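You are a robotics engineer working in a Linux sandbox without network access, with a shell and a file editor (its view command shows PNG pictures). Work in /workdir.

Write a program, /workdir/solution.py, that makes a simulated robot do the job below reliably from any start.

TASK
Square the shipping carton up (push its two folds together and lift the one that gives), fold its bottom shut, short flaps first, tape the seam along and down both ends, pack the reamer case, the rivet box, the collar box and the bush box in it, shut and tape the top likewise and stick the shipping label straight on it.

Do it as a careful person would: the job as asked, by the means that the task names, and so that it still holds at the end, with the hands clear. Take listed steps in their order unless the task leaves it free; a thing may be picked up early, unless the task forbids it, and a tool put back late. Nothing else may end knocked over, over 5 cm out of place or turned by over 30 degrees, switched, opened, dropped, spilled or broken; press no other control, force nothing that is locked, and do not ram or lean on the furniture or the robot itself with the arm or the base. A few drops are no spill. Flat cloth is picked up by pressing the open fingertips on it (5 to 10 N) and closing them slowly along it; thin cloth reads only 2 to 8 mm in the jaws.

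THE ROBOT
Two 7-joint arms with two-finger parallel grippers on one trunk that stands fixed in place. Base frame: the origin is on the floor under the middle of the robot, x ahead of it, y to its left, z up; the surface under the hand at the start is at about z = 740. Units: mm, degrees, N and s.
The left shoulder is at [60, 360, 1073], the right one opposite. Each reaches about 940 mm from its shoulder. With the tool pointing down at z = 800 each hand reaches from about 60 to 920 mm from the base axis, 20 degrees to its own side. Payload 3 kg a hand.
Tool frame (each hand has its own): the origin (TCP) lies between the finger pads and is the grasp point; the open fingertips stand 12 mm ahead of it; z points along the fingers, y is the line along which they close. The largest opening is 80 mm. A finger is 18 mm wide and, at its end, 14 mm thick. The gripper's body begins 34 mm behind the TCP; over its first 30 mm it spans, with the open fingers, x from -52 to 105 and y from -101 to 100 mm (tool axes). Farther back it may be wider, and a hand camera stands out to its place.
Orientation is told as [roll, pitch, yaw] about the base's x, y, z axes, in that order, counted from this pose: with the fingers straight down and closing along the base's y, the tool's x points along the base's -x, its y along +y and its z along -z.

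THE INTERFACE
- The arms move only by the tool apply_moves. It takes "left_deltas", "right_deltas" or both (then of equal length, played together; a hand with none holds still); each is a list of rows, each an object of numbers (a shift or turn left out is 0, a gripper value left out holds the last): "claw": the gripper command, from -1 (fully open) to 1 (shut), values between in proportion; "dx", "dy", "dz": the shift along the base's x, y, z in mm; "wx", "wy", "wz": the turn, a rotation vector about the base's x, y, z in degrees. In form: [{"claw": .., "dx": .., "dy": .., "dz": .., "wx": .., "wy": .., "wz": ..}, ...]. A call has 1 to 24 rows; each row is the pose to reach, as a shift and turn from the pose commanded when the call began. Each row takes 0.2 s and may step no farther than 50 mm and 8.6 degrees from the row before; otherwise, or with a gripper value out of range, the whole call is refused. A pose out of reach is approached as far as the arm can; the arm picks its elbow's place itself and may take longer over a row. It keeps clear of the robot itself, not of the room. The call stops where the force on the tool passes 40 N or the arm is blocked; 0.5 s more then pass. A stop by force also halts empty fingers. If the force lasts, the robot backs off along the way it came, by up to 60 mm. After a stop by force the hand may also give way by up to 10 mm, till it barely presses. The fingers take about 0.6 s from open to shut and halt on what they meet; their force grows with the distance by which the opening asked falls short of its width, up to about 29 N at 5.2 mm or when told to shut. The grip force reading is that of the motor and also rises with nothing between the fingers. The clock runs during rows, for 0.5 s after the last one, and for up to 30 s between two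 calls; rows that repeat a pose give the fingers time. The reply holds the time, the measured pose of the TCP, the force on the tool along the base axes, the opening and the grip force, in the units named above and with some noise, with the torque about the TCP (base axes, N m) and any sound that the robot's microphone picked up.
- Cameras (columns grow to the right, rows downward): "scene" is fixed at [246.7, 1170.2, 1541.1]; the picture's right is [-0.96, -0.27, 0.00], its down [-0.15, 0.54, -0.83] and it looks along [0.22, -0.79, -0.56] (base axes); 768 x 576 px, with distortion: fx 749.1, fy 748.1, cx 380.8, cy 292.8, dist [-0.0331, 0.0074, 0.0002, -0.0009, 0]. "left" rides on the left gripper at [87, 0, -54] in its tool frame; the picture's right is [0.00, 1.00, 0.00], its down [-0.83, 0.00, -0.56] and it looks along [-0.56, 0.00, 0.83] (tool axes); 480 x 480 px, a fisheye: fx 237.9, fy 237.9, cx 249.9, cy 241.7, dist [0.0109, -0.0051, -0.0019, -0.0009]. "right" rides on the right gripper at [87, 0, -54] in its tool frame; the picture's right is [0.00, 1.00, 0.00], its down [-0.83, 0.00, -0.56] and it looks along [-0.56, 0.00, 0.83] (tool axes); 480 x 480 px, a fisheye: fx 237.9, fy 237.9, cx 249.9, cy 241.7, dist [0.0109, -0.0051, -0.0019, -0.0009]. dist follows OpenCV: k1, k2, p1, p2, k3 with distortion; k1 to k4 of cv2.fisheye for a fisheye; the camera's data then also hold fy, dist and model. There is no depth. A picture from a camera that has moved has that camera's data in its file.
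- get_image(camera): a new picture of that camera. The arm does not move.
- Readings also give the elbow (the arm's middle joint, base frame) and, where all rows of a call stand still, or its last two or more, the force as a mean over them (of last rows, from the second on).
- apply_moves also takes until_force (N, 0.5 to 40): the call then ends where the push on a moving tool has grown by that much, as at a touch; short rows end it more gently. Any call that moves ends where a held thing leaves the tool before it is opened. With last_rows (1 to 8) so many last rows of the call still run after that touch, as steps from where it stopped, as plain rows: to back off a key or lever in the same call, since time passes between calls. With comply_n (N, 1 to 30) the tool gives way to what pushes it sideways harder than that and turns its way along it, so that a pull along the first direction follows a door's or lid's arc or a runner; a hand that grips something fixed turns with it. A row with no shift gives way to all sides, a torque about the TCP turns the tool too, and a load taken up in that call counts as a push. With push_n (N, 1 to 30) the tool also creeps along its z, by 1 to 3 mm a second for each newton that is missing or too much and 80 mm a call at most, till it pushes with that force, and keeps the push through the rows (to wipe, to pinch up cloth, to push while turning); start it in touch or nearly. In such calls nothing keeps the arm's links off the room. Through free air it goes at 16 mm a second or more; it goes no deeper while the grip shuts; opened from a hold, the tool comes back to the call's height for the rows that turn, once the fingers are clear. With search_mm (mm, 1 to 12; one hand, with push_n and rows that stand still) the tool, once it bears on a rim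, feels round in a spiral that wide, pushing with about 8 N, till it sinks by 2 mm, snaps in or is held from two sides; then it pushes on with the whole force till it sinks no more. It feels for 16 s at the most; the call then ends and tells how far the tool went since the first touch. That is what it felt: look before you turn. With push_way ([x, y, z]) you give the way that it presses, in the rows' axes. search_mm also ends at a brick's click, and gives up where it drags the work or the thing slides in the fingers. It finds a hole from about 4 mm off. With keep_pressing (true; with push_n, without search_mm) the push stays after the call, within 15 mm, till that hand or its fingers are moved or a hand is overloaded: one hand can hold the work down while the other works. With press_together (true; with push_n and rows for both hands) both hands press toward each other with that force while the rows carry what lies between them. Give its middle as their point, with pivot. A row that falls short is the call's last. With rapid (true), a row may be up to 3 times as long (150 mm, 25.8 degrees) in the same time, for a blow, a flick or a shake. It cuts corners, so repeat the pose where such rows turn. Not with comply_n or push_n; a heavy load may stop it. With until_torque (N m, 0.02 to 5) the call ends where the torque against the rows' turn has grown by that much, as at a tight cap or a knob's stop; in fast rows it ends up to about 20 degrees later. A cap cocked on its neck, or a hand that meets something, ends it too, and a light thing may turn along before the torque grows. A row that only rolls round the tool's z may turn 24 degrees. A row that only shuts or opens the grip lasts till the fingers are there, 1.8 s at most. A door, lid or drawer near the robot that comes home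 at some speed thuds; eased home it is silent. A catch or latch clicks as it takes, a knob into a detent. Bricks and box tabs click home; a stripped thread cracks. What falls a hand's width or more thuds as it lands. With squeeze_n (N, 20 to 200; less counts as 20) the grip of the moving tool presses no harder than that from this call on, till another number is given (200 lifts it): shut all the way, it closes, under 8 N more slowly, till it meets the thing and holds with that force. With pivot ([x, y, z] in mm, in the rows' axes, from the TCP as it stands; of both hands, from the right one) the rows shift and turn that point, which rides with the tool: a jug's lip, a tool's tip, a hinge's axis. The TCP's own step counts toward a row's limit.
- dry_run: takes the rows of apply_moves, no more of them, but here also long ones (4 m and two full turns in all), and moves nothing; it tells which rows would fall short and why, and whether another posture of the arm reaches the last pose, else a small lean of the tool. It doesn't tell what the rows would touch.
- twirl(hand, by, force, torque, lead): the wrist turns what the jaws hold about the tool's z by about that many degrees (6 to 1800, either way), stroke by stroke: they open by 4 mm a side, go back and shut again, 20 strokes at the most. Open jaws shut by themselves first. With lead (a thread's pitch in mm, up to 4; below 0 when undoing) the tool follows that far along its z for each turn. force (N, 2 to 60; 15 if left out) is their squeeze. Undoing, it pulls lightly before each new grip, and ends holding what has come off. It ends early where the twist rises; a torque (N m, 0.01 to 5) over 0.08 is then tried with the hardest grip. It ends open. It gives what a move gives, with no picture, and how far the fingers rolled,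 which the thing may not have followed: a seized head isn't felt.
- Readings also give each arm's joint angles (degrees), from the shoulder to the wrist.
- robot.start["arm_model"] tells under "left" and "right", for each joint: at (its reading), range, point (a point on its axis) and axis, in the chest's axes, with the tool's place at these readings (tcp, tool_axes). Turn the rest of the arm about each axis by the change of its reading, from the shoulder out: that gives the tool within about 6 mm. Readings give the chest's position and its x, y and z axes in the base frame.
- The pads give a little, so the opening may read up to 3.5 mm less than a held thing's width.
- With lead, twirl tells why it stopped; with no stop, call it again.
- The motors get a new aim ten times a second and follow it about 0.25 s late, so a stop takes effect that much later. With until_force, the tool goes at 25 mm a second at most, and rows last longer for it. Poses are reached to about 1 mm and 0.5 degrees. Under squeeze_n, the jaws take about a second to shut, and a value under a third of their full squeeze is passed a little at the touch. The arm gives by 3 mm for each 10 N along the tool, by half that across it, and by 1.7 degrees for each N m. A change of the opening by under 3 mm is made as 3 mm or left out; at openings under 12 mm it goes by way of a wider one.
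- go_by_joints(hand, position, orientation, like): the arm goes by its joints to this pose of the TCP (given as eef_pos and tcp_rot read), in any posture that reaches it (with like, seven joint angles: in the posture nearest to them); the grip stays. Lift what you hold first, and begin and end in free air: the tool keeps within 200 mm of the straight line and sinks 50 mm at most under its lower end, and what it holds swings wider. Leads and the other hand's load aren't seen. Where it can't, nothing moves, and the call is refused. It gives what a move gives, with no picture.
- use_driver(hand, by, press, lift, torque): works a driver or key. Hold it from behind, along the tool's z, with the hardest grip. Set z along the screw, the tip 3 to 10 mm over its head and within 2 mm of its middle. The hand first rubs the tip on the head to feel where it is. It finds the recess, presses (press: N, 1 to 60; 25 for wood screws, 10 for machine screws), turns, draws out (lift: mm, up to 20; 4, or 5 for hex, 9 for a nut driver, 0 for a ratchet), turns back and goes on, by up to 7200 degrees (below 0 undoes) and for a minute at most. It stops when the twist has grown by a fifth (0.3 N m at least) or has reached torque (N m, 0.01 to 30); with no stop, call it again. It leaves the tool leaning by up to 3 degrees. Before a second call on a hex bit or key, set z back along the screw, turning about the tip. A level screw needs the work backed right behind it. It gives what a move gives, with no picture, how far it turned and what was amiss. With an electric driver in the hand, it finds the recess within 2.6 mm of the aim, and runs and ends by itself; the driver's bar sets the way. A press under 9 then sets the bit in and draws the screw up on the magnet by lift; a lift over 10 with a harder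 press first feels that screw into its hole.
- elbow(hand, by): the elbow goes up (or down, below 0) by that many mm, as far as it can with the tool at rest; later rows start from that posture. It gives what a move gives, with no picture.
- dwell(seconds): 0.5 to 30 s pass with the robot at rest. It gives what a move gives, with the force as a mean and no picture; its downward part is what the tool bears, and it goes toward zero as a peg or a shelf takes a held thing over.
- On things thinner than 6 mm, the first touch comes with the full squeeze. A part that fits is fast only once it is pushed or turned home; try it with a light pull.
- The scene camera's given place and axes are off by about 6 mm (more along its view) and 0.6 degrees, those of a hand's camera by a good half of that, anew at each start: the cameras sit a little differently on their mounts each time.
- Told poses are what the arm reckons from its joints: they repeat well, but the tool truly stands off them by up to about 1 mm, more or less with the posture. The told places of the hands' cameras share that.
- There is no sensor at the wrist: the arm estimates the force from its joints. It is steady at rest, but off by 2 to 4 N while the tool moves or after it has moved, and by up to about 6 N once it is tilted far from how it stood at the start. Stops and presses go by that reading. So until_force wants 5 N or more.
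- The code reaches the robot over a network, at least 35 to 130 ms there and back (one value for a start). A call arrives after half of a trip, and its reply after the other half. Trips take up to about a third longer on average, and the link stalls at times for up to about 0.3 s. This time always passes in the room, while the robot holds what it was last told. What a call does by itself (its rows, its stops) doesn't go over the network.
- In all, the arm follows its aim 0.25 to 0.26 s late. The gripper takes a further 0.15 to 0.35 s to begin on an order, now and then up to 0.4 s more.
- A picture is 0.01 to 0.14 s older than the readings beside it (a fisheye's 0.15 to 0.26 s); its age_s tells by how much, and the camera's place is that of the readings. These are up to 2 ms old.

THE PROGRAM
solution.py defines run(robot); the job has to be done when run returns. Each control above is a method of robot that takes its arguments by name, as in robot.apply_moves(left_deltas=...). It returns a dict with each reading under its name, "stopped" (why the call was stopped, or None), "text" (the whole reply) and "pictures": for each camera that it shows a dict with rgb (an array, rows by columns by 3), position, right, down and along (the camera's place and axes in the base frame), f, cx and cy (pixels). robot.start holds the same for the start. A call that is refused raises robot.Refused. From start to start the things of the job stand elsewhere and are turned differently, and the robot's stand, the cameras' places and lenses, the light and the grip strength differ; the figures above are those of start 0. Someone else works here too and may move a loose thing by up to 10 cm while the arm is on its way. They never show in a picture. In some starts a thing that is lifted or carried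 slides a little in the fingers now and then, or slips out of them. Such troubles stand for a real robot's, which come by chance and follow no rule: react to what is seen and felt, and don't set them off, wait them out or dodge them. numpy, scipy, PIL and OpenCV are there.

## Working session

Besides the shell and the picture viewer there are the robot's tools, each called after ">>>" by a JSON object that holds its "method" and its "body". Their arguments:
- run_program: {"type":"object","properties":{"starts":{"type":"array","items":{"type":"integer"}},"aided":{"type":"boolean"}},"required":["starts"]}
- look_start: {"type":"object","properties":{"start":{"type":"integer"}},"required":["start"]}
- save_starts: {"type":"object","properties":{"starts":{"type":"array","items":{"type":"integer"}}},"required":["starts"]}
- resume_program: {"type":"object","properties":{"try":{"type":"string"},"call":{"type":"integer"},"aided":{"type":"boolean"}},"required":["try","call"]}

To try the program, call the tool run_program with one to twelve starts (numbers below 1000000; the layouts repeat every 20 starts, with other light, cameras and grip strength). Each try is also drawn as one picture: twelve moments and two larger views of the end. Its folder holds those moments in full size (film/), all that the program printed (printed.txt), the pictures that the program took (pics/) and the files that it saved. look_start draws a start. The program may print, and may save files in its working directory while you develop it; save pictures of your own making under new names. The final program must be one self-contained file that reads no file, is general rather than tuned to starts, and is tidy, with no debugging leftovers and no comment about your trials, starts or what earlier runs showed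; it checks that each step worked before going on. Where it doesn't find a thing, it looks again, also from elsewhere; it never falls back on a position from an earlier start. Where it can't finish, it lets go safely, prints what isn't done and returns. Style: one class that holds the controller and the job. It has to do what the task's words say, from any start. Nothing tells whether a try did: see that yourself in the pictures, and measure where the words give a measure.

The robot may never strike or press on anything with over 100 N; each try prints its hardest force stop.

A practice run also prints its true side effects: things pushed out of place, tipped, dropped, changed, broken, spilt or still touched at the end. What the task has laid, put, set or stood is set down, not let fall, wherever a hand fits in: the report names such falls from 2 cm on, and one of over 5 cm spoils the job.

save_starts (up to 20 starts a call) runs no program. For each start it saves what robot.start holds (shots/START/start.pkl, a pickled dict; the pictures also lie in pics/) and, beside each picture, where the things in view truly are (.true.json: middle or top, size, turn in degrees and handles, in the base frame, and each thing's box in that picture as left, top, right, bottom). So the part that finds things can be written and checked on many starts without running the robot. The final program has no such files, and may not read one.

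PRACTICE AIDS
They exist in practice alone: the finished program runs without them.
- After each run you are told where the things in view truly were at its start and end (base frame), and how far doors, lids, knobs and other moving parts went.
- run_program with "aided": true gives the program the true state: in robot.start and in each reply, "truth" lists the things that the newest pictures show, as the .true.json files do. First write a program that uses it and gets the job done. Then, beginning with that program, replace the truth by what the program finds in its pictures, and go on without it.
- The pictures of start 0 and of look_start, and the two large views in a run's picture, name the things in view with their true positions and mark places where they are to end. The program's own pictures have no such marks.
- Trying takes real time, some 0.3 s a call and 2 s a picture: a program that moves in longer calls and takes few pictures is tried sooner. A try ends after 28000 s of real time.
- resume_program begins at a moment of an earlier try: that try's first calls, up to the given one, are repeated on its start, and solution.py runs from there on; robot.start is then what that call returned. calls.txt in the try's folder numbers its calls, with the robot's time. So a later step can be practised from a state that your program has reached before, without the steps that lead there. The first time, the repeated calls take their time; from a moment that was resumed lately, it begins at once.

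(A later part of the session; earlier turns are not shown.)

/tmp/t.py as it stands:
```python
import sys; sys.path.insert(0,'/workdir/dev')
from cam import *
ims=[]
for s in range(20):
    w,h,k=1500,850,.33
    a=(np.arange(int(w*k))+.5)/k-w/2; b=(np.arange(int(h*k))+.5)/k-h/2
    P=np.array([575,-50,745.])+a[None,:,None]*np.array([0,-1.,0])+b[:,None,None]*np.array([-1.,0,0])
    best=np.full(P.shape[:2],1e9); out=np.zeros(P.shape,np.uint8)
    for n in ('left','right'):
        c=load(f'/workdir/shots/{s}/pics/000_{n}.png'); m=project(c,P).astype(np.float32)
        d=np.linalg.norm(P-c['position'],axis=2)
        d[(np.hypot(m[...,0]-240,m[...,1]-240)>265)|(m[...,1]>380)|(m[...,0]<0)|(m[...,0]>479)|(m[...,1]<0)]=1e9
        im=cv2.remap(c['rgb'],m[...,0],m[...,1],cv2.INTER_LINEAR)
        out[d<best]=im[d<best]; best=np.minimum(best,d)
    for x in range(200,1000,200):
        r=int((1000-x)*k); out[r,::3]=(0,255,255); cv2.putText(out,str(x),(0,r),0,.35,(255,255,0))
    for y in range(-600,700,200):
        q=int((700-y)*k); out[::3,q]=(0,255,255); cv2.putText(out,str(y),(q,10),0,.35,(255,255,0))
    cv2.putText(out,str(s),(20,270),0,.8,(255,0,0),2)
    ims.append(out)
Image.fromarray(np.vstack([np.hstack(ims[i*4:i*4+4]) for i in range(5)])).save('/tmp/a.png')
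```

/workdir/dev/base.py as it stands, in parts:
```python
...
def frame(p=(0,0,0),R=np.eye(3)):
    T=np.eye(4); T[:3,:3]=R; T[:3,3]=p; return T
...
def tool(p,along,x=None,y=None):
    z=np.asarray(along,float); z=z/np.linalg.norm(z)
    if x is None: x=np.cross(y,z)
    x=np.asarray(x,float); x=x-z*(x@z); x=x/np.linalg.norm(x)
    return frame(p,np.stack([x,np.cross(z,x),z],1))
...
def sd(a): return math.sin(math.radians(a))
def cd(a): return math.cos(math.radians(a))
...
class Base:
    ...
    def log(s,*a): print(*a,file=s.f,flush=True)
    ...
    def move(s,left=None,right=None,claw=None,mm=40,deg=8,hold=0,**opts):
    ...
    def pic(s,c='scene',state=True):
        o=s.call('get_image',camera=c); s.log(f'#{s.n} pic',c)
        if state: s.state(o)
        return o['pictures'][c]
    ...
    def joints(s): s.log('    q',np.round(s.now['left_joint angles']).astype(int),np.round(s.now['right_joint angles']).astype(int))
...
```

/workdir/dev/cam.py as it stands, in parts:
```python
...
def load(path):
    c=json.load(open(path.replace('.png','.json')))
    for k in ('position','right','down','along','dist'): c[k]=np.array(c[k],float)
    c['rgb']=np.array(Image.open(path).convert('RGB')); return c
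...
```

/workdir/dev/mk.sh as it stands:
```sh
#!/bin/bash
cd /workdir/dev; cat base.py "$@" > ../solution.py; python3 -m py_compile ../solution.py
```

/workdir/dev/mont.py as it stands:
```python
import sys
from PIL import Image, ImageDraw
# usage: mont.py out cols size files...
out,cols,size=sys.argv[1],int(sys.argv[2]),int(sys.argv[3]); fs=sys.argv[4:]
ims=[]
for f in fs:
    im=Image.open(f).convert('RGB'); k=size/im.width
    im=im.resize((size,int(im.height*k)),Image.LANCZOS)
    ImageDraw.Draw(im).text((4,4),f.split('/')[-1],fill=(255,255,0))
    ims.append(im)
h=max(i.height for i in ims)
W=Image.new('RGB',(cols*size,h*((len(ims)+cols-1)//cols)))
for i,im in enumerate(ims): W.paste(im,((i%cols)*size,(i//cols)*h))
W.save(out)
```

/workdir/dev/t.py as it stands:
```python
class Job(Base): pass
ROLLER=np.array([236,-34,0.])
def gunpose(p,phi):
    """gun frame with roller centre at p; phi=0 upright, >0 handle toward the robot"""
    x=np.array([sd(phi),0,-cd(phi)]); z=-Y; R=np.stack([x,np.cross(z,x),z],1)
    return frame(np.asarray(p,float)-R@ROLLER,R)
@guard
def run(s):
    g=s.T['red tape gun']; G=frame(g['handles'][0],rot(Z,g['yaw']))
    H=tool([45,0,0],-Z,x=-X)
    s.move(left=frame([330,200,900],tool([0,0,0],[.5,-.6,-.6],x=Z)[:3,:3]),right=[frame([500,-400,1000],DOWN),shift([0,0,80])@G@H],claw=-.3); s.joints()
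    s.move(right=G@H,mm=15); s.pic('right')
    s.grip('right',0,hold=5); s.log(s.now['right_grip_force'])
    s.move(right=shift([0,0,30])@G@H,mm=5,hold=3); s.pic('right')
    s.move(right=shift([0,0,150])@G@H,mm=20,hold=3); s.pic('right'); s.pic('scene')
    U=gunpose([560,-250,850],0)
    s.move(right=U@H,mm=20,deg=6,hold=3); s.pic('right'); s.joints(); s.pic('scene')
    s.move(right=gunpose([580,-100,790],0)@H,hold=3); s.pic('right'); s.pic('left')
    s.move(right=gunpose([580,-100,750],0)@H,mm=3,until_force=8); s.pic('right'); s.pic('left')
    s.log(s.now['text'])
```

```bash
cd /workdir; ./lg 023; cat runs/023_start16/calls.txt | cut -c1-300; python3 -c "
import pickle
s=pickle.load(open('shots/16/start.pkl','rb'))
print(s['left_eef_pos'],s['right_eef_pos'],s['left_joint angles'],s['right_joint angles'])
for i in range(20):
    s=pickle.load(open(f'shots/{i}/start.pkl','rb')); print(i,s['left_eef_pos'],s['right_eef_pos'],s['left_tcp_rot'],s['right_tcp_rot'],[round(q) for q in s['left_joint angles']],[round(q) for q in s['right_joint angles']])
"
```

```text
#1 t=4.0 (2.7s) L [340 207 904] [-4 51 122] F[0.8, 0.6, 0.9] o52.0 R [500 -399 1000] [0 0 0] F[-0.4, 0.7, -0.2] o52.0 left hand out of reach, approached as far as the arm can: row 17 (row 17: the arm would meet the robot's body; short by 13.0 mm and 5.0 degrees)
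 SHORT left [9.9 6.7 4.3] [2.3 -1.1 -4.8]
HALT short
 q [47 -25 -26 174 135 22 12] [-1 -13 -4 144 -1 48 -4]
 Bb=0.0 Bt=0.0 Bw=178.0 carton [502.0, -30.0, 742.0] yaw -90.0 tilt 0 fbf=0.0 gun [511.0, -475.0, 769.0] 0.0 0 lbf=0.0 ltf=0.0 lw=2.0
 Bb=0.0 Bt=0.0 Bw=178.0 carton [502.0, -30.0, 742.0] yaw -90.0 tilt 0 fbf=0.0 gun [511.0, -475.0, 769.0] 0.0 0 lbf=0.0 ltf=0.0 lw=2.0
 Bb=0.0 Bw=178.0 carton [502.0, -30.0, 742.0] yaw -90.0 tilt 0 fbf=0.0 gun [511.0, -475.0, 769.0] 0.0 0 lbf=0.0 lw=2.0 rbf=-0.0 rw=2.0
1 4.0 s apply_moves
2 4.1 s get_image
3 4.2 s get_image
4 4.3 s get_image
[584.5, 358.0, 1019.6] [631.1, -275.1, 1080.4] [0.3, -0.6, -0.1, 127.3, 0.0, 53.2, 0.2] [5.3, 4.7, 3.3, 111.3, -0.3, 64.0, 8.7]
0 [412.8, 342.1, 1056.9] [587.9, 13.5, 1083.9] [0.0, -0.1, 0.0] [0.0, -0.1, -0.1] [2, -34, 0, 154, 0, 60, 3] [32, 17, 4, 94, -1, 69, 36]
1 [402.6, 326.2, 1006.4] [408.9, -40.2, 1068.4] [0.0, 0.0, 0.0] [0.0, 0.0, 0.0] [1, -32, 5, 160, 3, 52, 3] [37, -12, 6, 133, 1, 60, 41]
2 [471.3, 261.3, 1010.2] [567.8, -195.8, 1064.5] [0.0, 0.0, 0.0] [0.0, 0.1, 0.0] [6, -17, 8, 147, 3, 50, 11] [11, -2, 7, 122, 0, 60, 18]
3 [484.3, 378.3, 1018.3] [510.9, -115.0, 995.2] [0.0, 0.0, 0.0] [-0.1, -0.1, 0.0] [-4, -17, 1, 146, 0, 52, -3] [24, 0, 4, 131, 0, 49, 29]
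4 [523.4, 218.0, 1004.8] [506.1, -223.0, 1011.5] [0.0, 0.0, 0.0] [0.0, 0.0, 0.0] [12, -6, 5, 136, 1, 50, 17] [11, -10, 6, 139, 1, 51, 16]
5 [551.9, 183.0, 1025.3] [551.7, -352.8, 1020.1] [0.0, 0.2, -0.1] [0.0, 0.0, 0.0] [14, -1, 6, 127, 0, 54, 20] [0, -6, 1, 134, 0, 52, 1]
6 [512.0, 206.5, 1022.6] [493.5, -257.3, 1033.4] [0.0, 0.1, -0.1] [0.0, 0.0, 0.0] [13, -9, 5, 136, 1, 53, 18] [6, -15, 7, 141, 2, 54, 12]
7 [521.5, 242.5, 996.3] [554.3, -264.2, 1000.6] [0.2, 0.0, -0.2] [0.0, 0.0, 0.1] [8, -7, 6, 138, 1, 48, 14] [6, -2, 5, 133, 0, 50, 11]
8 [420.7, 299.9, 1084.6] [555.2, -101.5, 1058.3] [0.2, 0.0, -0.1] [0.0, 0.0, 0.0] [5, -33, 4, 149, 2, 65, 7] [23, 3, 4, 117, 0, 60, 28]
9 [526.0, 248.3, 1032.2] [519.9, -216.4, 1033.7] [0.0, 0.0, 0.0] [0.0, 0.0, 0.1] [8, -9, 6, 135, 1, 54, 13] [12, -9, 5, 134, 1, 54, 17]
10 [449.2, 343.2, 1056.1] [526.8, -102.3, 998.1] [0.0, 0.1, 0.0] [0.0, 0.0, 0.0] [2, -27, 0, 148, 0, 59, 2] [24, 2, 5, 127, 0, 51, 29]
11 [490.5, 225.6, 1069.0] [482.3, -218.3, 982.9] [0.0, 0.0, 0.0] [0.0, 0.0, 0.0] [7, -17, 9, 137, 3, 60, 15] [12, -10, 6, 144, 2, 46, 17]
12 [649.2, 143.4, 1019.9] [521.9, -274.3, 1039.9] [0.0, 0.0, 0.0] [0.0, 0.0, 0.0] [15, 16, 6, 105, -2, 59, 21] [6, -11, 5, 136, 1, 55, 10]
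13 [534.3, 338.5, 1020.8] [479.7, -74.7, 1051.3] [0.0, 0.0, 0.0] [0.0, -0.1, 0.0] [1, -9, 1, 137, 0, 52, 2] [14, -6, 20, 128, 2, 57, 32]
14 [537.6, 243.7, 1052.2] [489.1, -182.4, 1068.9] [0.0, 0.0, 0.0] [0.0, 0.0, 0.2] [7, -8, 6, 131, 1, 57, 13] [14, -14, 8, 134, 2, 60, 20]
15 [451.0, 270.7, 1002.5] [559.7, -167.4, 1054.1] [0.0, 0.1, 0.0] [0.0, 0.0, 0.0] [6, -20, 6, 151, 3, 49, 11] [17, -1, 4, 122, 0, 59, 21]
16 [584.5, 358.0, 1019.6] [631.1, -275.1, 1080.4] [0.0, -0.1, 0.0] [0.0, 0.0, 0.0] [0, -1, 0, 127, 0, 53, 0] [5, 5, 3, 111, 0, 64, 9]
17 [575.0, 178.0, 1005.1] [574.3, -384.4, 1046.5] [0.0, 0.0, 0.0] [0.0, 0.0, 0.0] [13, 4, 7, 124, -1, 52, 20] [-3, -4, 1, 127, 0, 57, -3]
18 [486.9, 222.1, 977.8] [542.3, -269.6, 1000.9] [0.0, 0.0, 0.1] [0.0, 0.0, 0.0] [12, -9, 6, 144, 1, 45, 17] [6, -5, 5, 135, 1, 50, 10]
19 [459.2, 254.8, 1077.6] [611.2, -154.9, 1017.3] [0.0, 0.0, -0.1] [0.0, 0.0, 0.0] [6, -24, 8, 142, 4, 62, 12] [16, 10, 5, 114, -1, 56, 21]
```

```bash
cd /workdir/dev; sed -i 's/left=frame(\[330,200,900\],tool(\[0,0,0\],\[.5,-.6,-.6\],x=Z)\[:3,:3\])/left=frame([540,80,850],rpy(0,-45,-90))/' t.py; ./mk.sh t.py
```

```text
(no output)
```

>>> {"method": "run_program", "body": {"starts": [16], "aided": true}}

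```text
start 16: the program ran to its end; ended at 25 s after 18 calls; force stops 0; side effects: tape gun is still touched; picture: runs/024_start16/film.png
truly, at the start (base frame, mm): shipping carton middle [502.0, -30.0, 742.0], turned -90.0 degrees; reamer case middle [722.0, -3.0, 752.0], turned -104.0 degrees; shipping carton inside top [457.0, -30.0, 818.0], turned -90.0 degrees; rivet box middle [564.0, 312.0, 758.0], turned -18.0 degrees; collar box middle [654.0, 226.0, 758.0], turned -5.0 degrees; bush box middle [416.0, 327.0, 757.0], turned -97.0 degrees; shipping label middle [727.0, -385.0, 815.0], turned -90.0 degrees; shipping carton back top flap middle [591.0, -180.0, 751.0], turned to 0.0 degrees (shut 90.0, open 0.0); label feeder middle [753.0, -385.0, 777.0], turned -90.0 degrees; shipping carton back wall middle [502.0, -180.0, 751.0], turned to 178.0 degrees (shut 90.0, open 0.0); red tray middle [647.0, 600.0, 757.0], turned -90.0 degrees; red tape gun middle [511.0, -475.0, 769.0], turned 0.0 degrees; green tray middle [442.0, 603.0, 757.0], turned -90.0 degrees; shipping carton back bottom flap middle [413.0, -180.0, 751.0], turned to 0.0 degrees (shut 90.0, open 0.0); shipping carton front top flap middle [591.0, -30.0, 742.0], turned to 0.0 degrees (shut 90.0, open 0.0); leaflet middle [881.0, -35.0, 873.0], turned -90.0 degrees
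truly, at the end (base frame, mm): shipping carton middle [502.0, -30.0, 742.0], turned -90.0 degrees; reamer case middle [722.0, -3.0, 752.0], turned -104.0 degrees; shipping carton inside top [457.0, -30.0, 818.0], turned -90.0 degrees; bush box middle [416.0, 327.0, 757.0], turned -97.0 degrees; shipping label middle [727.0, -385.0, 815.0], turned -90.0 degrees; red tape gun middle [632.0, -99.0, 906.0], turned 111.0 degrees; shipping carton left wall middle [502.0, 0.0, 748.0], turned to 2.0 degrees (shut 90.0, open 0.0); shipping carton left top flap middle [587.0, 0.0, 748.0], turned to 0.0 degrees (shut 90.0, open 0.0); shipping carton front top flap middle [591.0, -30.0, 742.0], turned to 0.1 degrees (shut 90.0, open 0.0); shipping carton left bottom flap middle [417.0, 0.0, 748.0], turned to 0.0 degrees (shut 90.0, open 0.0); shipping carton front bottom flap middle [413.0, -30.0, 742.0], turned to 0.0 degrees (shut 90.0, open 0.0); shipping carton back top flap middle [591.0, -180.0, 751.0], turned to 0.5 degrees (shut 90.0, open 0.0); shipping carton back wall middle [502.0, -180.0, 751.0], turned to 178.0 degrees (shut 90.0, open 0.0); leaflet middle [881.0, -35.0, 873.0], turned -90.0 degrees; shipping carton back bottom flap middle [413.0, -180.0, 751.0], turned to 0.0 degrees (shut 90.0, open 0.0); label feeder middle [753.0, -385.0, 777.0], turned -90.0 degrees
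truly, parts that move: shipping carton back top flap turns from 90 (shut) to 0 (open) degrees: 0 at the start, 0 to 0.5 on the way, 0.5 at the end; shipping carton back wall turns from 90 (shut) to 0 (open) degrees: 178 at the start, 178 to 178 on the way, 178 at the end; shipping carton back bottom flap turns from 90 (shut) to 0 (open) degrees: 0 at the start, 0 to 0 on the way, 0 at the end; shipping carton front top flap turns from 90 (shut) to 0 (open) degrees: 0 at the start, 0 to 0.1 on the way, 0.1 at the end; shipping carton left wall turns from 90 (shut) to 0 (open) degrees: 2 at the start, 2 to 2 on the way, 2 at the end; shipping carton left top flap turns from 90 (shut) to 0 (open) degrees: 0 at the start, 0 to 0 on the way, 0 at the end; shipping carton left bottom flap turns from 90 (shut) to 0 (open) degrees: 0 at the start, 0 to 0 on the way, 0 at the end; shipping carton front bottom flap turns from 90 (shut) to 0 (open) degrees: 0 at the start, 0 to 0 on the way, 0 at the end
```

```bash
cd /workdir; ./lg 024 400; python3 dev/mont.py /tmp/m.png 4 400 $(ls runs/024_start16/pics/*.png | tail -n +4)
```

```text
#1 t=4.2 (3.0s) L [540 80 850] [0 -45 -90] F[1.1, 0.3, 1.6] o52.0 R [462 -492 849] [0 0 0] F[-0.5, -0.9, 0.2] o52.0 
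 q [5 23 19 129 75 35 -135] [-7 6 -11 152 3 22 -20]
#2 t=6.0 (1.3s) R [462 -492 770] [0 0 0] F[-0.7, 0.6, -0.7] o52.0 
 Bt=0.0 Bw=178.0 carton [502.0, -30.0, 742.0] yaw -90.0 tilt 0 fbf=0.0 ftf=0.0 gun [511.0, -475.0, 769.0] 0.0 0 lbf=0.0 ltf=0.0 lw=2.0 rw=2.0
#4 t=8.3 (2.5s) R [462 -492 769] [0 0 0] F[-2.0, 0.7, -0.7] o21.9 
26.2
#5 t=10.7 (3.2s) R [462 -492 799] [0 0 0] F[-0.4, 0.1, -6.0] o21.9 
 Bt=0.0 Bw=178.0 carton [502.0, -30.0, 742.0] yaw -90.0 tilt 0 fbf=0.0 ftf=0.0 gun [510.0, -475.0, 799.0] 0.0 0 lbf=0.0 ltf=0.0 lw=2.0 rw=2.0
#7 t=13.2 (3.0s) R [462 -492 919] [0 0 0] F[-0.4, 0.5, -5.1] o21.9 
 Bb=0.0 Bt=0.0 Bw=178.0 carton [502.0, -30.0, 742.0] yaw -90.0 tilt 0 fbf=0.0 ftf=0.0 gun [510.0, -475.0, 918.0] 0.0 0 lbf=0.0 ltf=0.0 lw=2.0
 Bb=0.0 Bt=0.0 Bw=178.0 carton [502.0, -30.0, 742.0] yaw -90.0 tilt 0 fbf=0.0 ftf=0.0 gun [510.0, -475.0, 918.0] 0.0 0 lbf=0.0 ltf=0.0 lw=2.0
#10 t=18.6 (8.8s) R [594 -250 1041] [52 90 -38] F[1.4, -0.1, -6.0] o21.9 
 Bb=0.0 Bt=0.0 Bw=178.0 carton [502.0, -30.0, 742.0] yaw -90.0 tilt 0 fbf=0.0 ftf=0.0 gun [611.0, -250.0, 993.0] 77.0 90 lbf=0.0 ltf=0.0 lw=2.0
 q [5 23 19 129 75 35 -135] [-8 18 -4 122 82 98 40]
 Bb=0.0 Bt=0.0 Bw=178.0 carton [502.0, -30.0, 742.0] yaw -90.0 tilt 0 fbf=0.0 ftf=0.0 gun [611.0, -250.0, 993.0] 77.0 90 lbf=0.0 ltf=0.0 lw=2.0
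#13 t=21.1 (3.3s) R [614 -100 981] [-168 90 102] F[1.8, 0.5, -5.2] o21.9 
 Bb=0.0 Bt=0.0 Bw=178.0 carton [502.0, -30.0, 742.0] yaw -90.0 tilt 0 fbf=0.0 ftf=0.0 gun [631.0, -99.0, 933.0] 97.0 91 lbf=0.0 ltf=0.0 lw=2.0
 Bb=0.0 Bt=0.0 Bw=178.0 carton [502.0, -30.0, 742.0] yaw -90.0 tilt 0 fbf=0.0 ftf=0.0 gun [631.0, -99.0, 933.0] 97.0 91 lbf=0.0 ltf=0.0 lw=2.0
#16 t=24.3 (5.0s) R [615 -100 954] [-117 90 153] F[1.4, 0.3, -3.8] o21.9 stopped in row 12 (right hand): the force on the tool changed by as much as was asked; the commanded pose now lies on the row's line, as far along as the tool got
 Bb=0.0 Bt=0.5 Bw=178.0 carton [502.0, -30.0, 742.0] yaw -90.0 tilt 0 fbf=0.0 ftf=0.1 gun [632.0, -99.0, 906.0] 111.0 91 lbf=0.0 ltf=0.0 lw=2.0
 Bb=0.0 Bt=0.5 Bw=178.0 carton [502.0, -30.0, 742.0] yaw -90.0 tilt 0 fbf=0.0 ftf=0.1 gun [632.0, -99.0, 906.0] 111.0 91 lbf=0.0 ltf=0.0 lw=2.0
time_s: 24.3
left_eef_pos: [540.1, 79.9, 849.8]
left_tcp_rot: [0.1, -45.0, -90.1]
left_ft_force: [0.3, -0.1, 0.2]
left_torque: [-0.01, -0.1, -0.3]
left_opening: 52.0
left_grip_force: 0.1
left_joint angles: [4.7, 23.1, 19.3, 128.9, 75.3, 35.1, -135.1]
left_elbow: [252.9, 317.0, 1333.0]
right_eef_pos: [614.8, -99.8, 954.3]
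right_tcp_rot: [-117.3, 90.0, 152.7]
right_ft_force: [1.4, 0.3, -3.8]
right_torque: [0.38, 0.04, 0.16]
right_opening: 21.9
right_grip_force: 25.7
right_joint angles: [3.2, 30.3, 3.1, 116.6, 94.2, 85.5, 33.0]
right_elbow: [289.9, -343.1, 1304.1]
right joints allow a turn about the tool's z of: [80.0, -240.0]
chest position: [0.2, 0.0, 1073.0]
chest axes: [[1.0, 0.0, -0.0001], [0.0, 1.0, 0.0], [0.0001, 0.0, 1.0]]
stopped in row 12 (right hand): the force on the tool changed by as much as was asked; the commanded pose now lies on the row's line, as far along as the tool got
```

View /tmp/m.png

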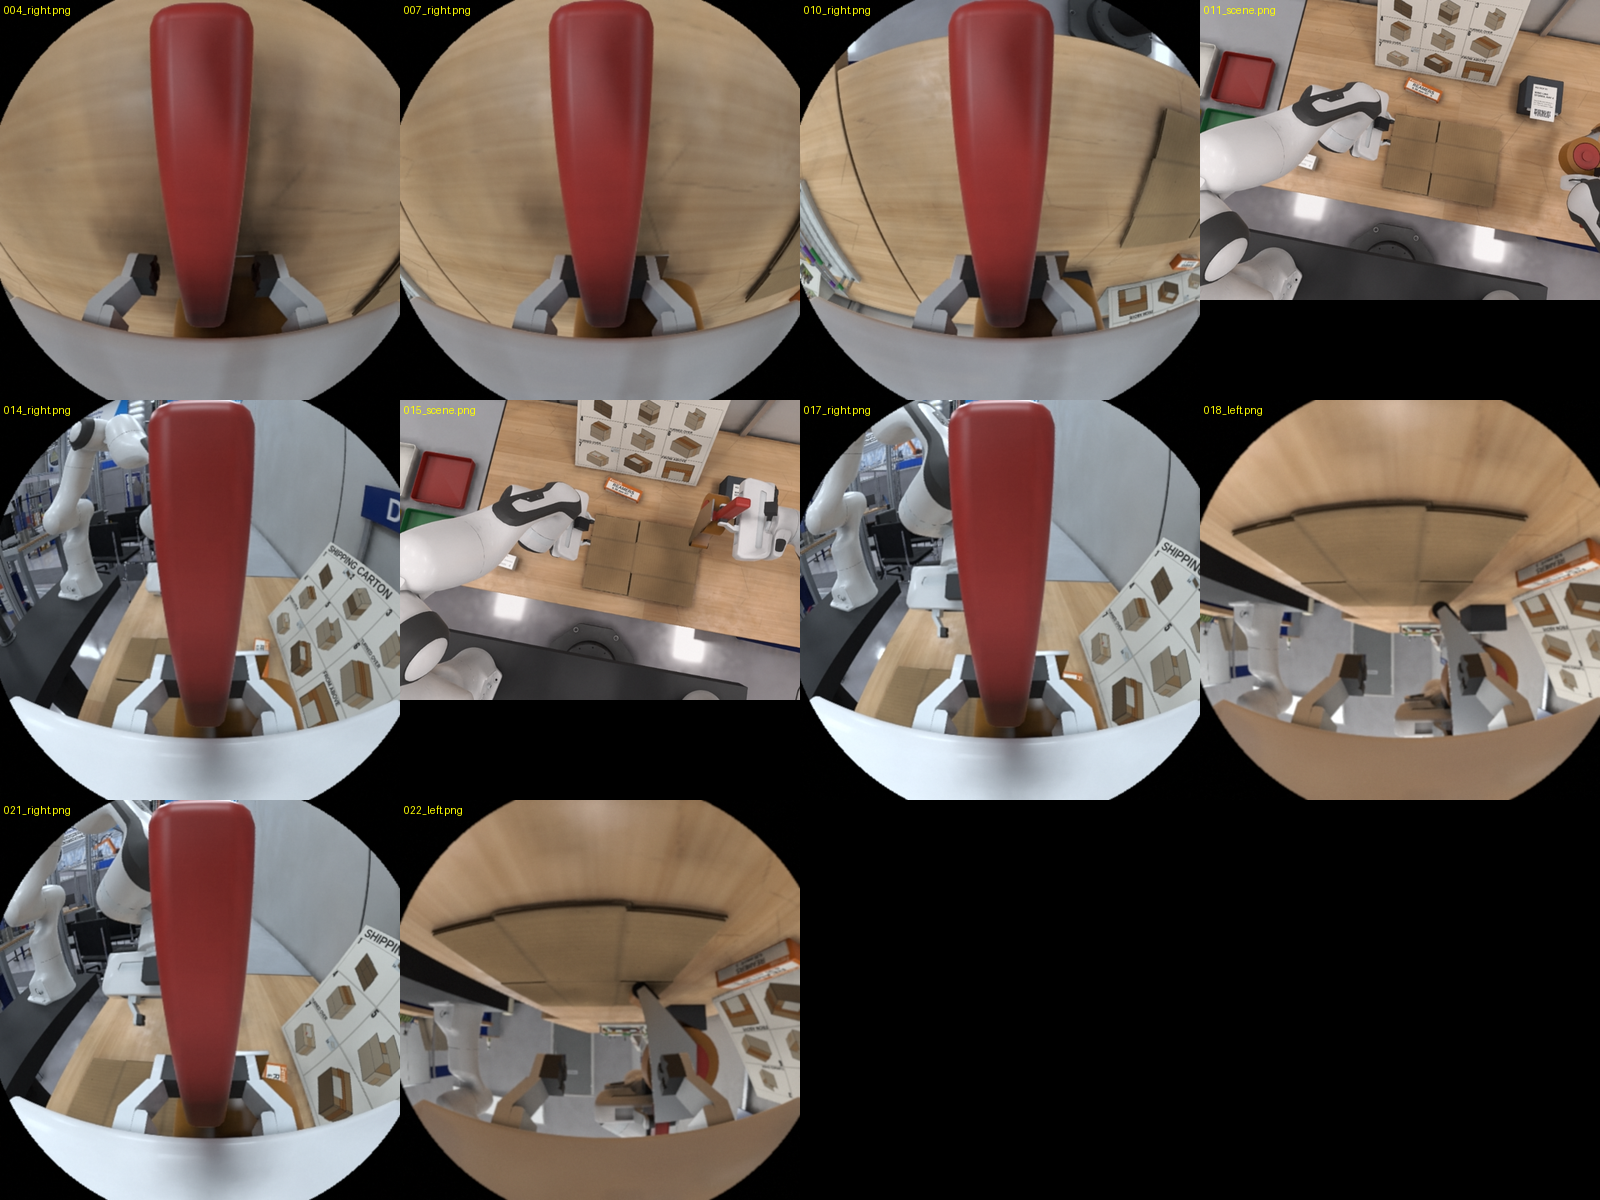

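```bash
cd /workdir/dev; cat > t.py <<'EOF'
class Job(Base): pass
ROLLER=np.array([236,-34,0.])
def gunpose(p,phi):
    """gun frame with roller centre at p; phi=0 upright, >0 handle toward the robot"""
    x=np.array([sd(phi),0,-cd(phi)]); z=-Y; R=np.stack([x,np.cross(z,x),z],1)
    return frame(np.asarray(p,float)-R@ROLLER,R)
@guard
def run(s):
    H=tool([45,0,0],-Z,x=-X)
    P=lambda x,z,phi=0: gunpose([x,-100,z],phi)@H
    s.move(right=P(580,761.5),hold=2)
    for x in(560,540,500,460):
        s.move(right=P(x,761.5),mm=8,hold=1); s.pic('left',0)
    for phi in(-20,-35,-45,-52,-58):
        s.move(right=P(460,761.5,phi),deg=3,hold=2); s.pic('left',0); s.joints()
    s.move(right=P(460,800,-58),mm=5,hold=2); s.pic('left',0); s.pic('scene')
    s.move(right=P(400,850,0),mm=25,hold=2); s.pic('left',0); s.pic('scene')
    s.log(s.now['text'])
EOF
./mk.sh t.py; tail -4 ../runs/024_start16/calls.txt
```

```text
15 21.3 s get_image
16 24.3 s apply_moves
17 24.4 s get_image
18 24.6 s get_image
```

>>> {"method": "resume_program", "body": {"try": "024_start16", "call": 16, "aided": true}}

```text
start 16: the program ran to its end; ended at 42 s after 21 calls; force stops 1, the hardest at 40 N; side effects: tape gun is still touched; picture: runs/025_start16/film.png
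truly, at the start (base frame, mm): shipping carton middle [502.0, -30.0, 742.0], turned -90.0 degrees; reamer case middle [722.0, -3.0, 752.0], turned -104.0 degrees; shipping carton inside top [457.0, -30.0, 818.0], turned -90.0 degrees; rivet box middle [564.0, 312.0, 758.0], turned -18.0 degrees; collar box middle [654.0, 226.0, 758.0], turned -5.0 degrees; bush box middle [416.0, 327.0, 757.0], turned -97.0 degrees; shipping label middle [727.0, -385.0, 815.0], turned -90.0 degrees; shipping carton back top flap middle [591.0, -180.0, 751.0], turned to 0.0 degrees (shut 90.0, open 0.0); label feeder middle [753.0, -385.0, 777.0], turned -90.0 degrees; shipping carton back wall middle [502.0, -180.0, 751.0], turned to 178.0 degrees (shut 90.0, open 0.0); red tray middle [647.0, 600.0, 757.0], turned -90.0 degrees; red tape gun middle [511.0, -475.0, 769.0], turned 0.0 degrees; green tray middle [442.0, 603.0, 757.0], turned -90.0 degrees; shipping carton back bottom flap middle [413.0, -180.0, 751.0], turned to 0.0 degrees (shut 90.0, open 0.0); shipping carton front top flap middle [591.0, -30.0, 742.0], turned to 0.0 degrees (shut 90.0, open 0.0); leaflet middle [881.0, -35.0, 873.0], turned -90.0 degrees
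truly, at the end (base frame, mm): shipping carton middle [502.0, -30.0, 742.0], turned -90.0 degrees; reamer case middle [722.0, -3.0, 752.0], turned -104.0 degrees; shipping carton inside top [457.0, -30.0, 819.0], turned -90.0 degrees; rivet box middle [564.0, 312.0, 758.0], turned -18.0 degrees; bush box middle [416.0, 327.0, 757.0], turned -97.0 degrees; red tape gun middle [607.0, -99.0, 825.0], turned -179.0 degrees; shipping carton left wall middle [502.0, 0.0, 748.0], turned to 2.0 degrees (shut 90.0, open 0.0); shipping carton left top flap middle [587.0, 0.0, 748.0], turned to 0.0 degrees (shut 90.0, open 0.0); shipping carton front top flap middle [591.0, -30.0, 742.0], turned to 0.2 degrees (shut 90.0, open 0.0); shipping carton back top flap middle [591.0, -180.0, 750.0], turned to 0.5 degrees (shut 90.0, open 0.0); shipping carton left bottom flap middle [417.0, 0.0, 748.0], turned to 0.0 degrees (shut 90.0, open 0.0); shipping carton back wall middle [502.0, -180.0, 751.0], turned to 178.0 degrees (shut 90.0, open 0.0); shipping carton front bottom flap middle [413.0, -30.0, 742.0], turned to 0.1 degrees (shut 90.0, open 0.0); leaflet middle [881.0, -35.0, 873.0], turned -90.0 degrees; shipping carton back bottom flap middle [413.0, -180.0, 751.0], turned to 0.0 degrees (shut 90.0, open 0.0); label feeder middle [753.0, -385.0, 777.0], turned -90.0 degrees
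truly, parts that move: shipping carton back top flap turns from 90 (shut) to 0 (open) degrees: 0 at the start, 0 to 0.6 on the way, 0.5 at the end; shipping carton back wall turns from 90 (shut) to 0 (open) degrees: 178 at the start, 178 to 178 on the way, 178 at the end; shipping carton back bottom flap turns from 90 (shut) to 0 (open) degrees: 0 at the start, 0 to 0 on the way, 0 at the end; shipping carton front top flap turns from 90 (shut) to 0 (open) degrees: 0 at the start, 0 to 0.2 on the way, 0.2 at the end; shipping carton left wall turns from 90 (shut) to 0 (open) degrees: 2 at the start, 2 to 2 on the way, 2 at the end; shipping carton left top flap turns from 90 (shut) to 0 (open) degrees: 0 at the start, 0 to 0 on the way, 0 at the end; shipping carton left bottom flap turns from 90 (shut) to 0 (open) degrees: 0 at the start, 0 to 0 on the way, 0 at the end; shipping carton front bottom flap turns from 90 (shut) to 0 (open) degrees: 0 at the start, 0 to 0.1 on the way, 0.1 at the end
```

```bash
cd /workdir; grep -v pic runs/025_start16/log.txt | cut -c1-260 | head -24; python3 dev/mont.py /tmp/m.png 4 400 $(ls runs/025_start16/pics/*.png | tail -n 12)
```

```text
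#1 t=25.5 (1.5s) R [ 613 -100  954] [-144   90  126] F[2.7, 0.4, 1.6] M[0.45, 0.03, 0.18] o21.9 
#2 t=26.9 (2.1s) R [ 593 -100  954] [-97  90 173] F[3.0, 0.3, 1.8] M[0.39, 0.04, 0.24] o21.9 
#4 t=28.4 (1.8s) R [ 574 -100  954] [ -72   90 -162] F[2.4, 0.6, 5.3] M[0.37, 0.14, 0.01] o21.9 
#6 t=30.4 (2.4s) R [ 533 -100  954] [ -83   90 -173] F[2.0, -0.3, 1.6] M[0.62, 0.06, 0.08] o21.9 
#8 t=32.3 (3.1s) R [ 494 -100  954] [ -82   90 -172] F[2.8, 0.8, 2.1] M[0.59, 0.13, 0.08] o21.9 
#10 t=34.8 (3.0s) R [ 556 -100  929] [-90  70 180] F[1.0, 0.3, -1.9] M[0.22, 0.15, 0.05] o22.1 
    q [   5   23   19  129   75   35 -135] [  2  27   5 127  95  85  46]
#12 t=36.9 (2.6s) R [ 596 -100  899] [-90  54 180] F[0.7, -0.1, -0.8] M[0.09, 0.49, 0.09] o22.1 
    q [   5   23   19  129   75   35 -135] [  2  36   4 117  94  85  62]
#14 t=38.8 (2.4s) R [621 -99 883] [-90  45 180] F[3.8, 0.5, 24.6] M[0.19, 0.51, 0.04] o22.4 
    q [   5   23   19  129   75   35 -135] [  2  41   4 111  93  85  73]
#16 t=40.8 (2.1s) R [633 -98 861] [-91  37 180] F[3.6, 1.2, 20.4] M[0.29, 0.89, 0.22] o27.5 
    q [   5   23   19  129   75   35 -135] [  2  45   5 107  93  85  81]
#18 t=42.1 (1.4s) R [647 -99 854] [-91  31 179] F[0.5, 0.3, 2.5] M[0.37, 0.4, -0.01] o28.0 stopped in row 4 (right hand): the force on the tool passed its limit at 40 N (the readings are from after the stop); the commanded pose is now the measured one stops so
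HALT stopped in row 4 (right hand): the force on the tool passed its limit at 40 N (the readings are from after the stop); the commanded pose is now the measured one
    q [   5   23   19  129   75   35 -135] [  3  48   4 103  94  86  87]
     Bt=0.5 Bw=178.0 carton [502.0, -30.0, 742.0] yaw -90.0 tilt 0 fbf=0.1 ftf=0.2 gun [607.0, -99.0, 825.0] -179.0 90 lbf=0.0 ltf=0.0 lw=2.0
     Bt=0.5 Bw=178.0 carton [502.0, -30.0, 742.0] yaw -90.0 tilt 0 fbf=0.1 ftf=0.2 gun [607.0, -99.0, 825.0] -179.0 90 lbf=0.0 ltf=0.0 lw=2.0
     Bb=0.0 Bt=0.5 Bw=178.0 carton [502.0, -30.0, 742.0] yaw -90.0 tilt 0 fbf=0.1 ftf=0.2 gun [607.0, -99.0, 825.0] -179.0 90 lbf=0.0 ltf=0.0 lw=2.0
```

View /tmp/m.png

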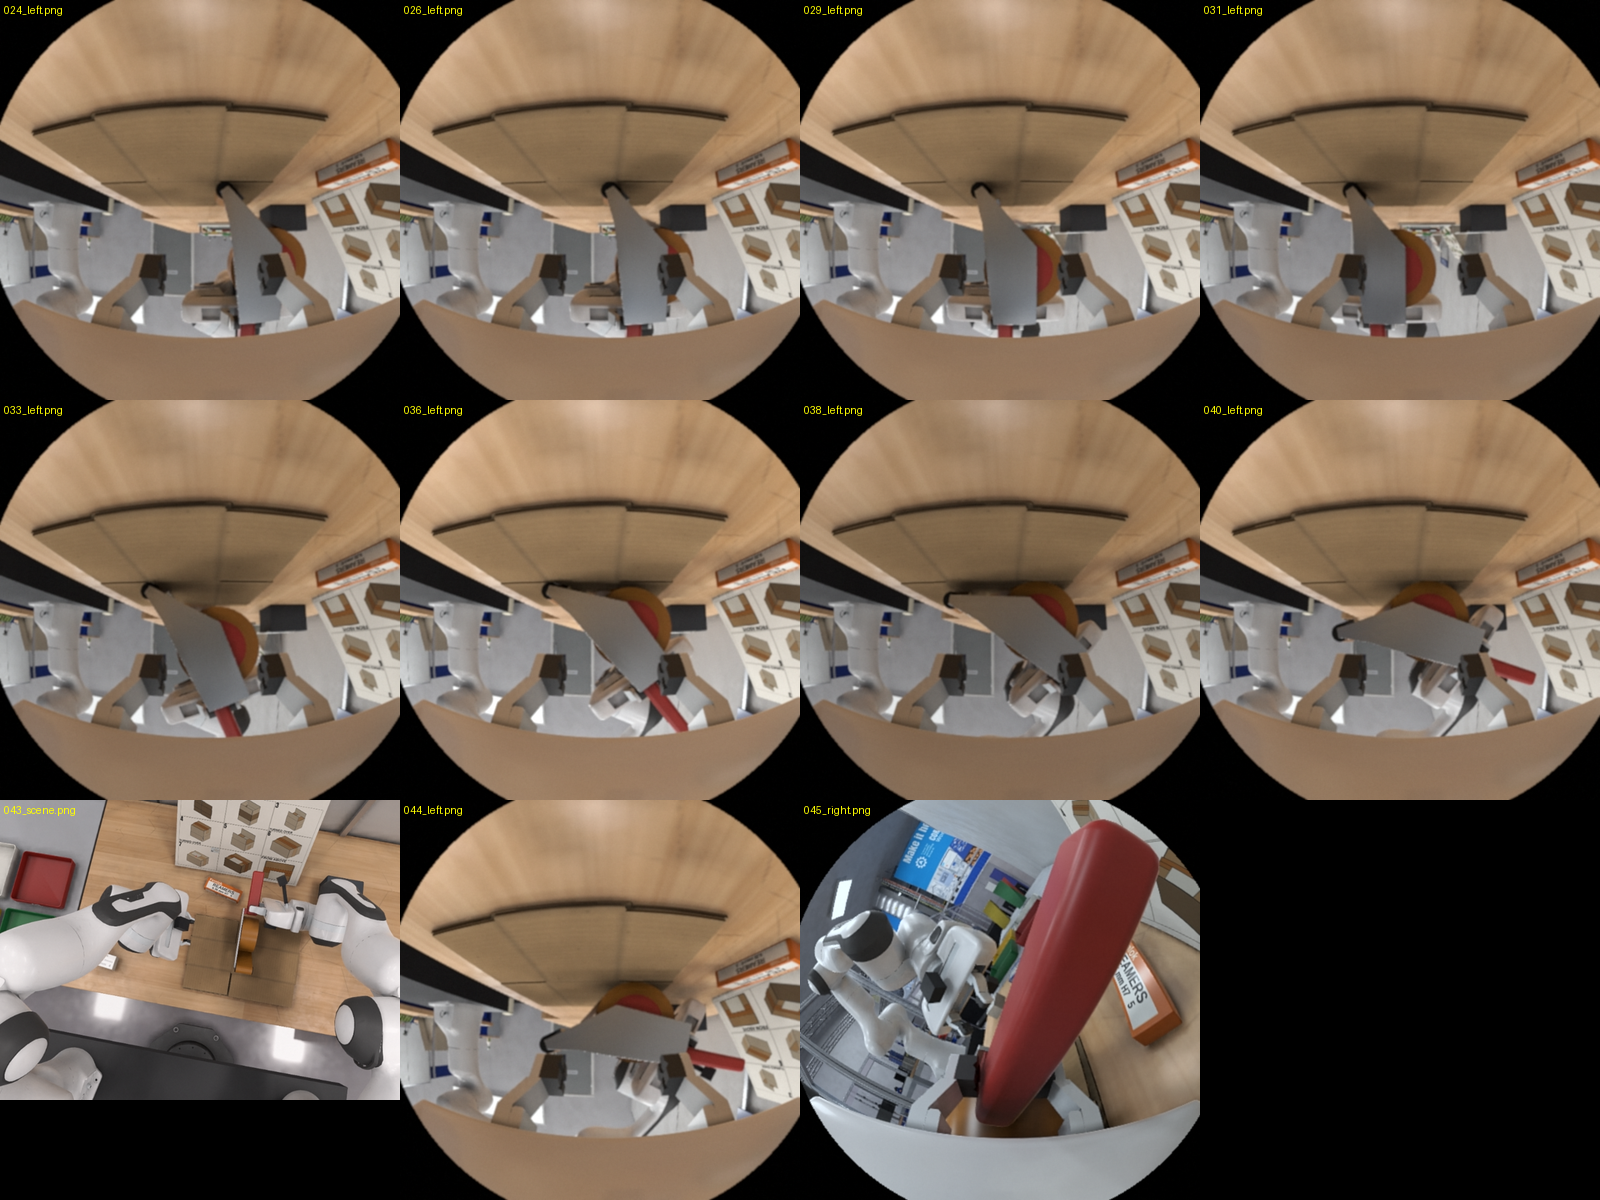

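```bash
cd /workdir; python3 -c "
from PIL import Image
d='runs/025_start16/pics/'
a=Image.open(d+'031_left.png').crop((130,150,330,300)).resize((800,600),Image.BICUBIC)
b=Image.open(d+'043_scene.png').crop((340,170,620,400)).resize((730,600),Image.BICUBIC)
W=Image.new('RGB',(1530,600)); W.paste(a,(0,0)); W.paste(b,(800,0)); W.save('/tmp/m.png')"; cat runs/025_start16/printed.txt | tail -5; python3 -c "
import pickle
s=pickle.load(open('shots/16/start.pkl','rb')); print(s.keys()); print(s['text'][:3000])"
```

```text
dict_keys(['stopped', 'text', 'time_s', 'left_eef_pos', 'left_tcp_rot', 'left_ft_force', 'left_torque', 'left_opening', 'left_grip_force', 'left_joint angles', 'left_elbow', 'right_eef_pos', 'right_tcp_rot', 'right_ft_force', 'right_torque', 'right_opening', 'right_grip_force', 'right_joint angles', 'right_elbow', 'chest position', 'chest axes', 'pictures', 'arm_model'])
time_s: 0.0
left_eef_pos: [584.5, 358.0, 1019.6]
left_tcp_rot: [0.0, -0.1, 0.0]
left_ft_force: [0.0, 0.0, 0.0]
left_torque: [0.0, 0.0, 0.0]
left_opening: 80.0
left_grip_force: 0.0
left_joint angles: [0.3, -0.6, -0.1, 127.3, 0.0, 53.2, 0.2]
left_elbow: [139.1, 360.0, 1390.0]
right_eef_pos: [631.1, -275.1, 1080.4]
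right_tcp_rot: [0.0, 0.0, 0.0]
right_ft_force: [0.0, 0.0, 0.0]
right_torque: [0.0, 0.0, 0.0]
right_opening: 80.0
right_grip_force: 0.0
right_joint angles: [5.3, 4.7, 3.3, 111.3, -0.3, 64.0, 8.7]
right_elbow: [167.0, -345.2, 1381.0]
chest position: [0.1, 0.0, 1073.0]
chest axes: [[1.0, 0.0, 0.0], [0.0, 1.0, 0.0], [0.0, 0.0, 1.0]]
```

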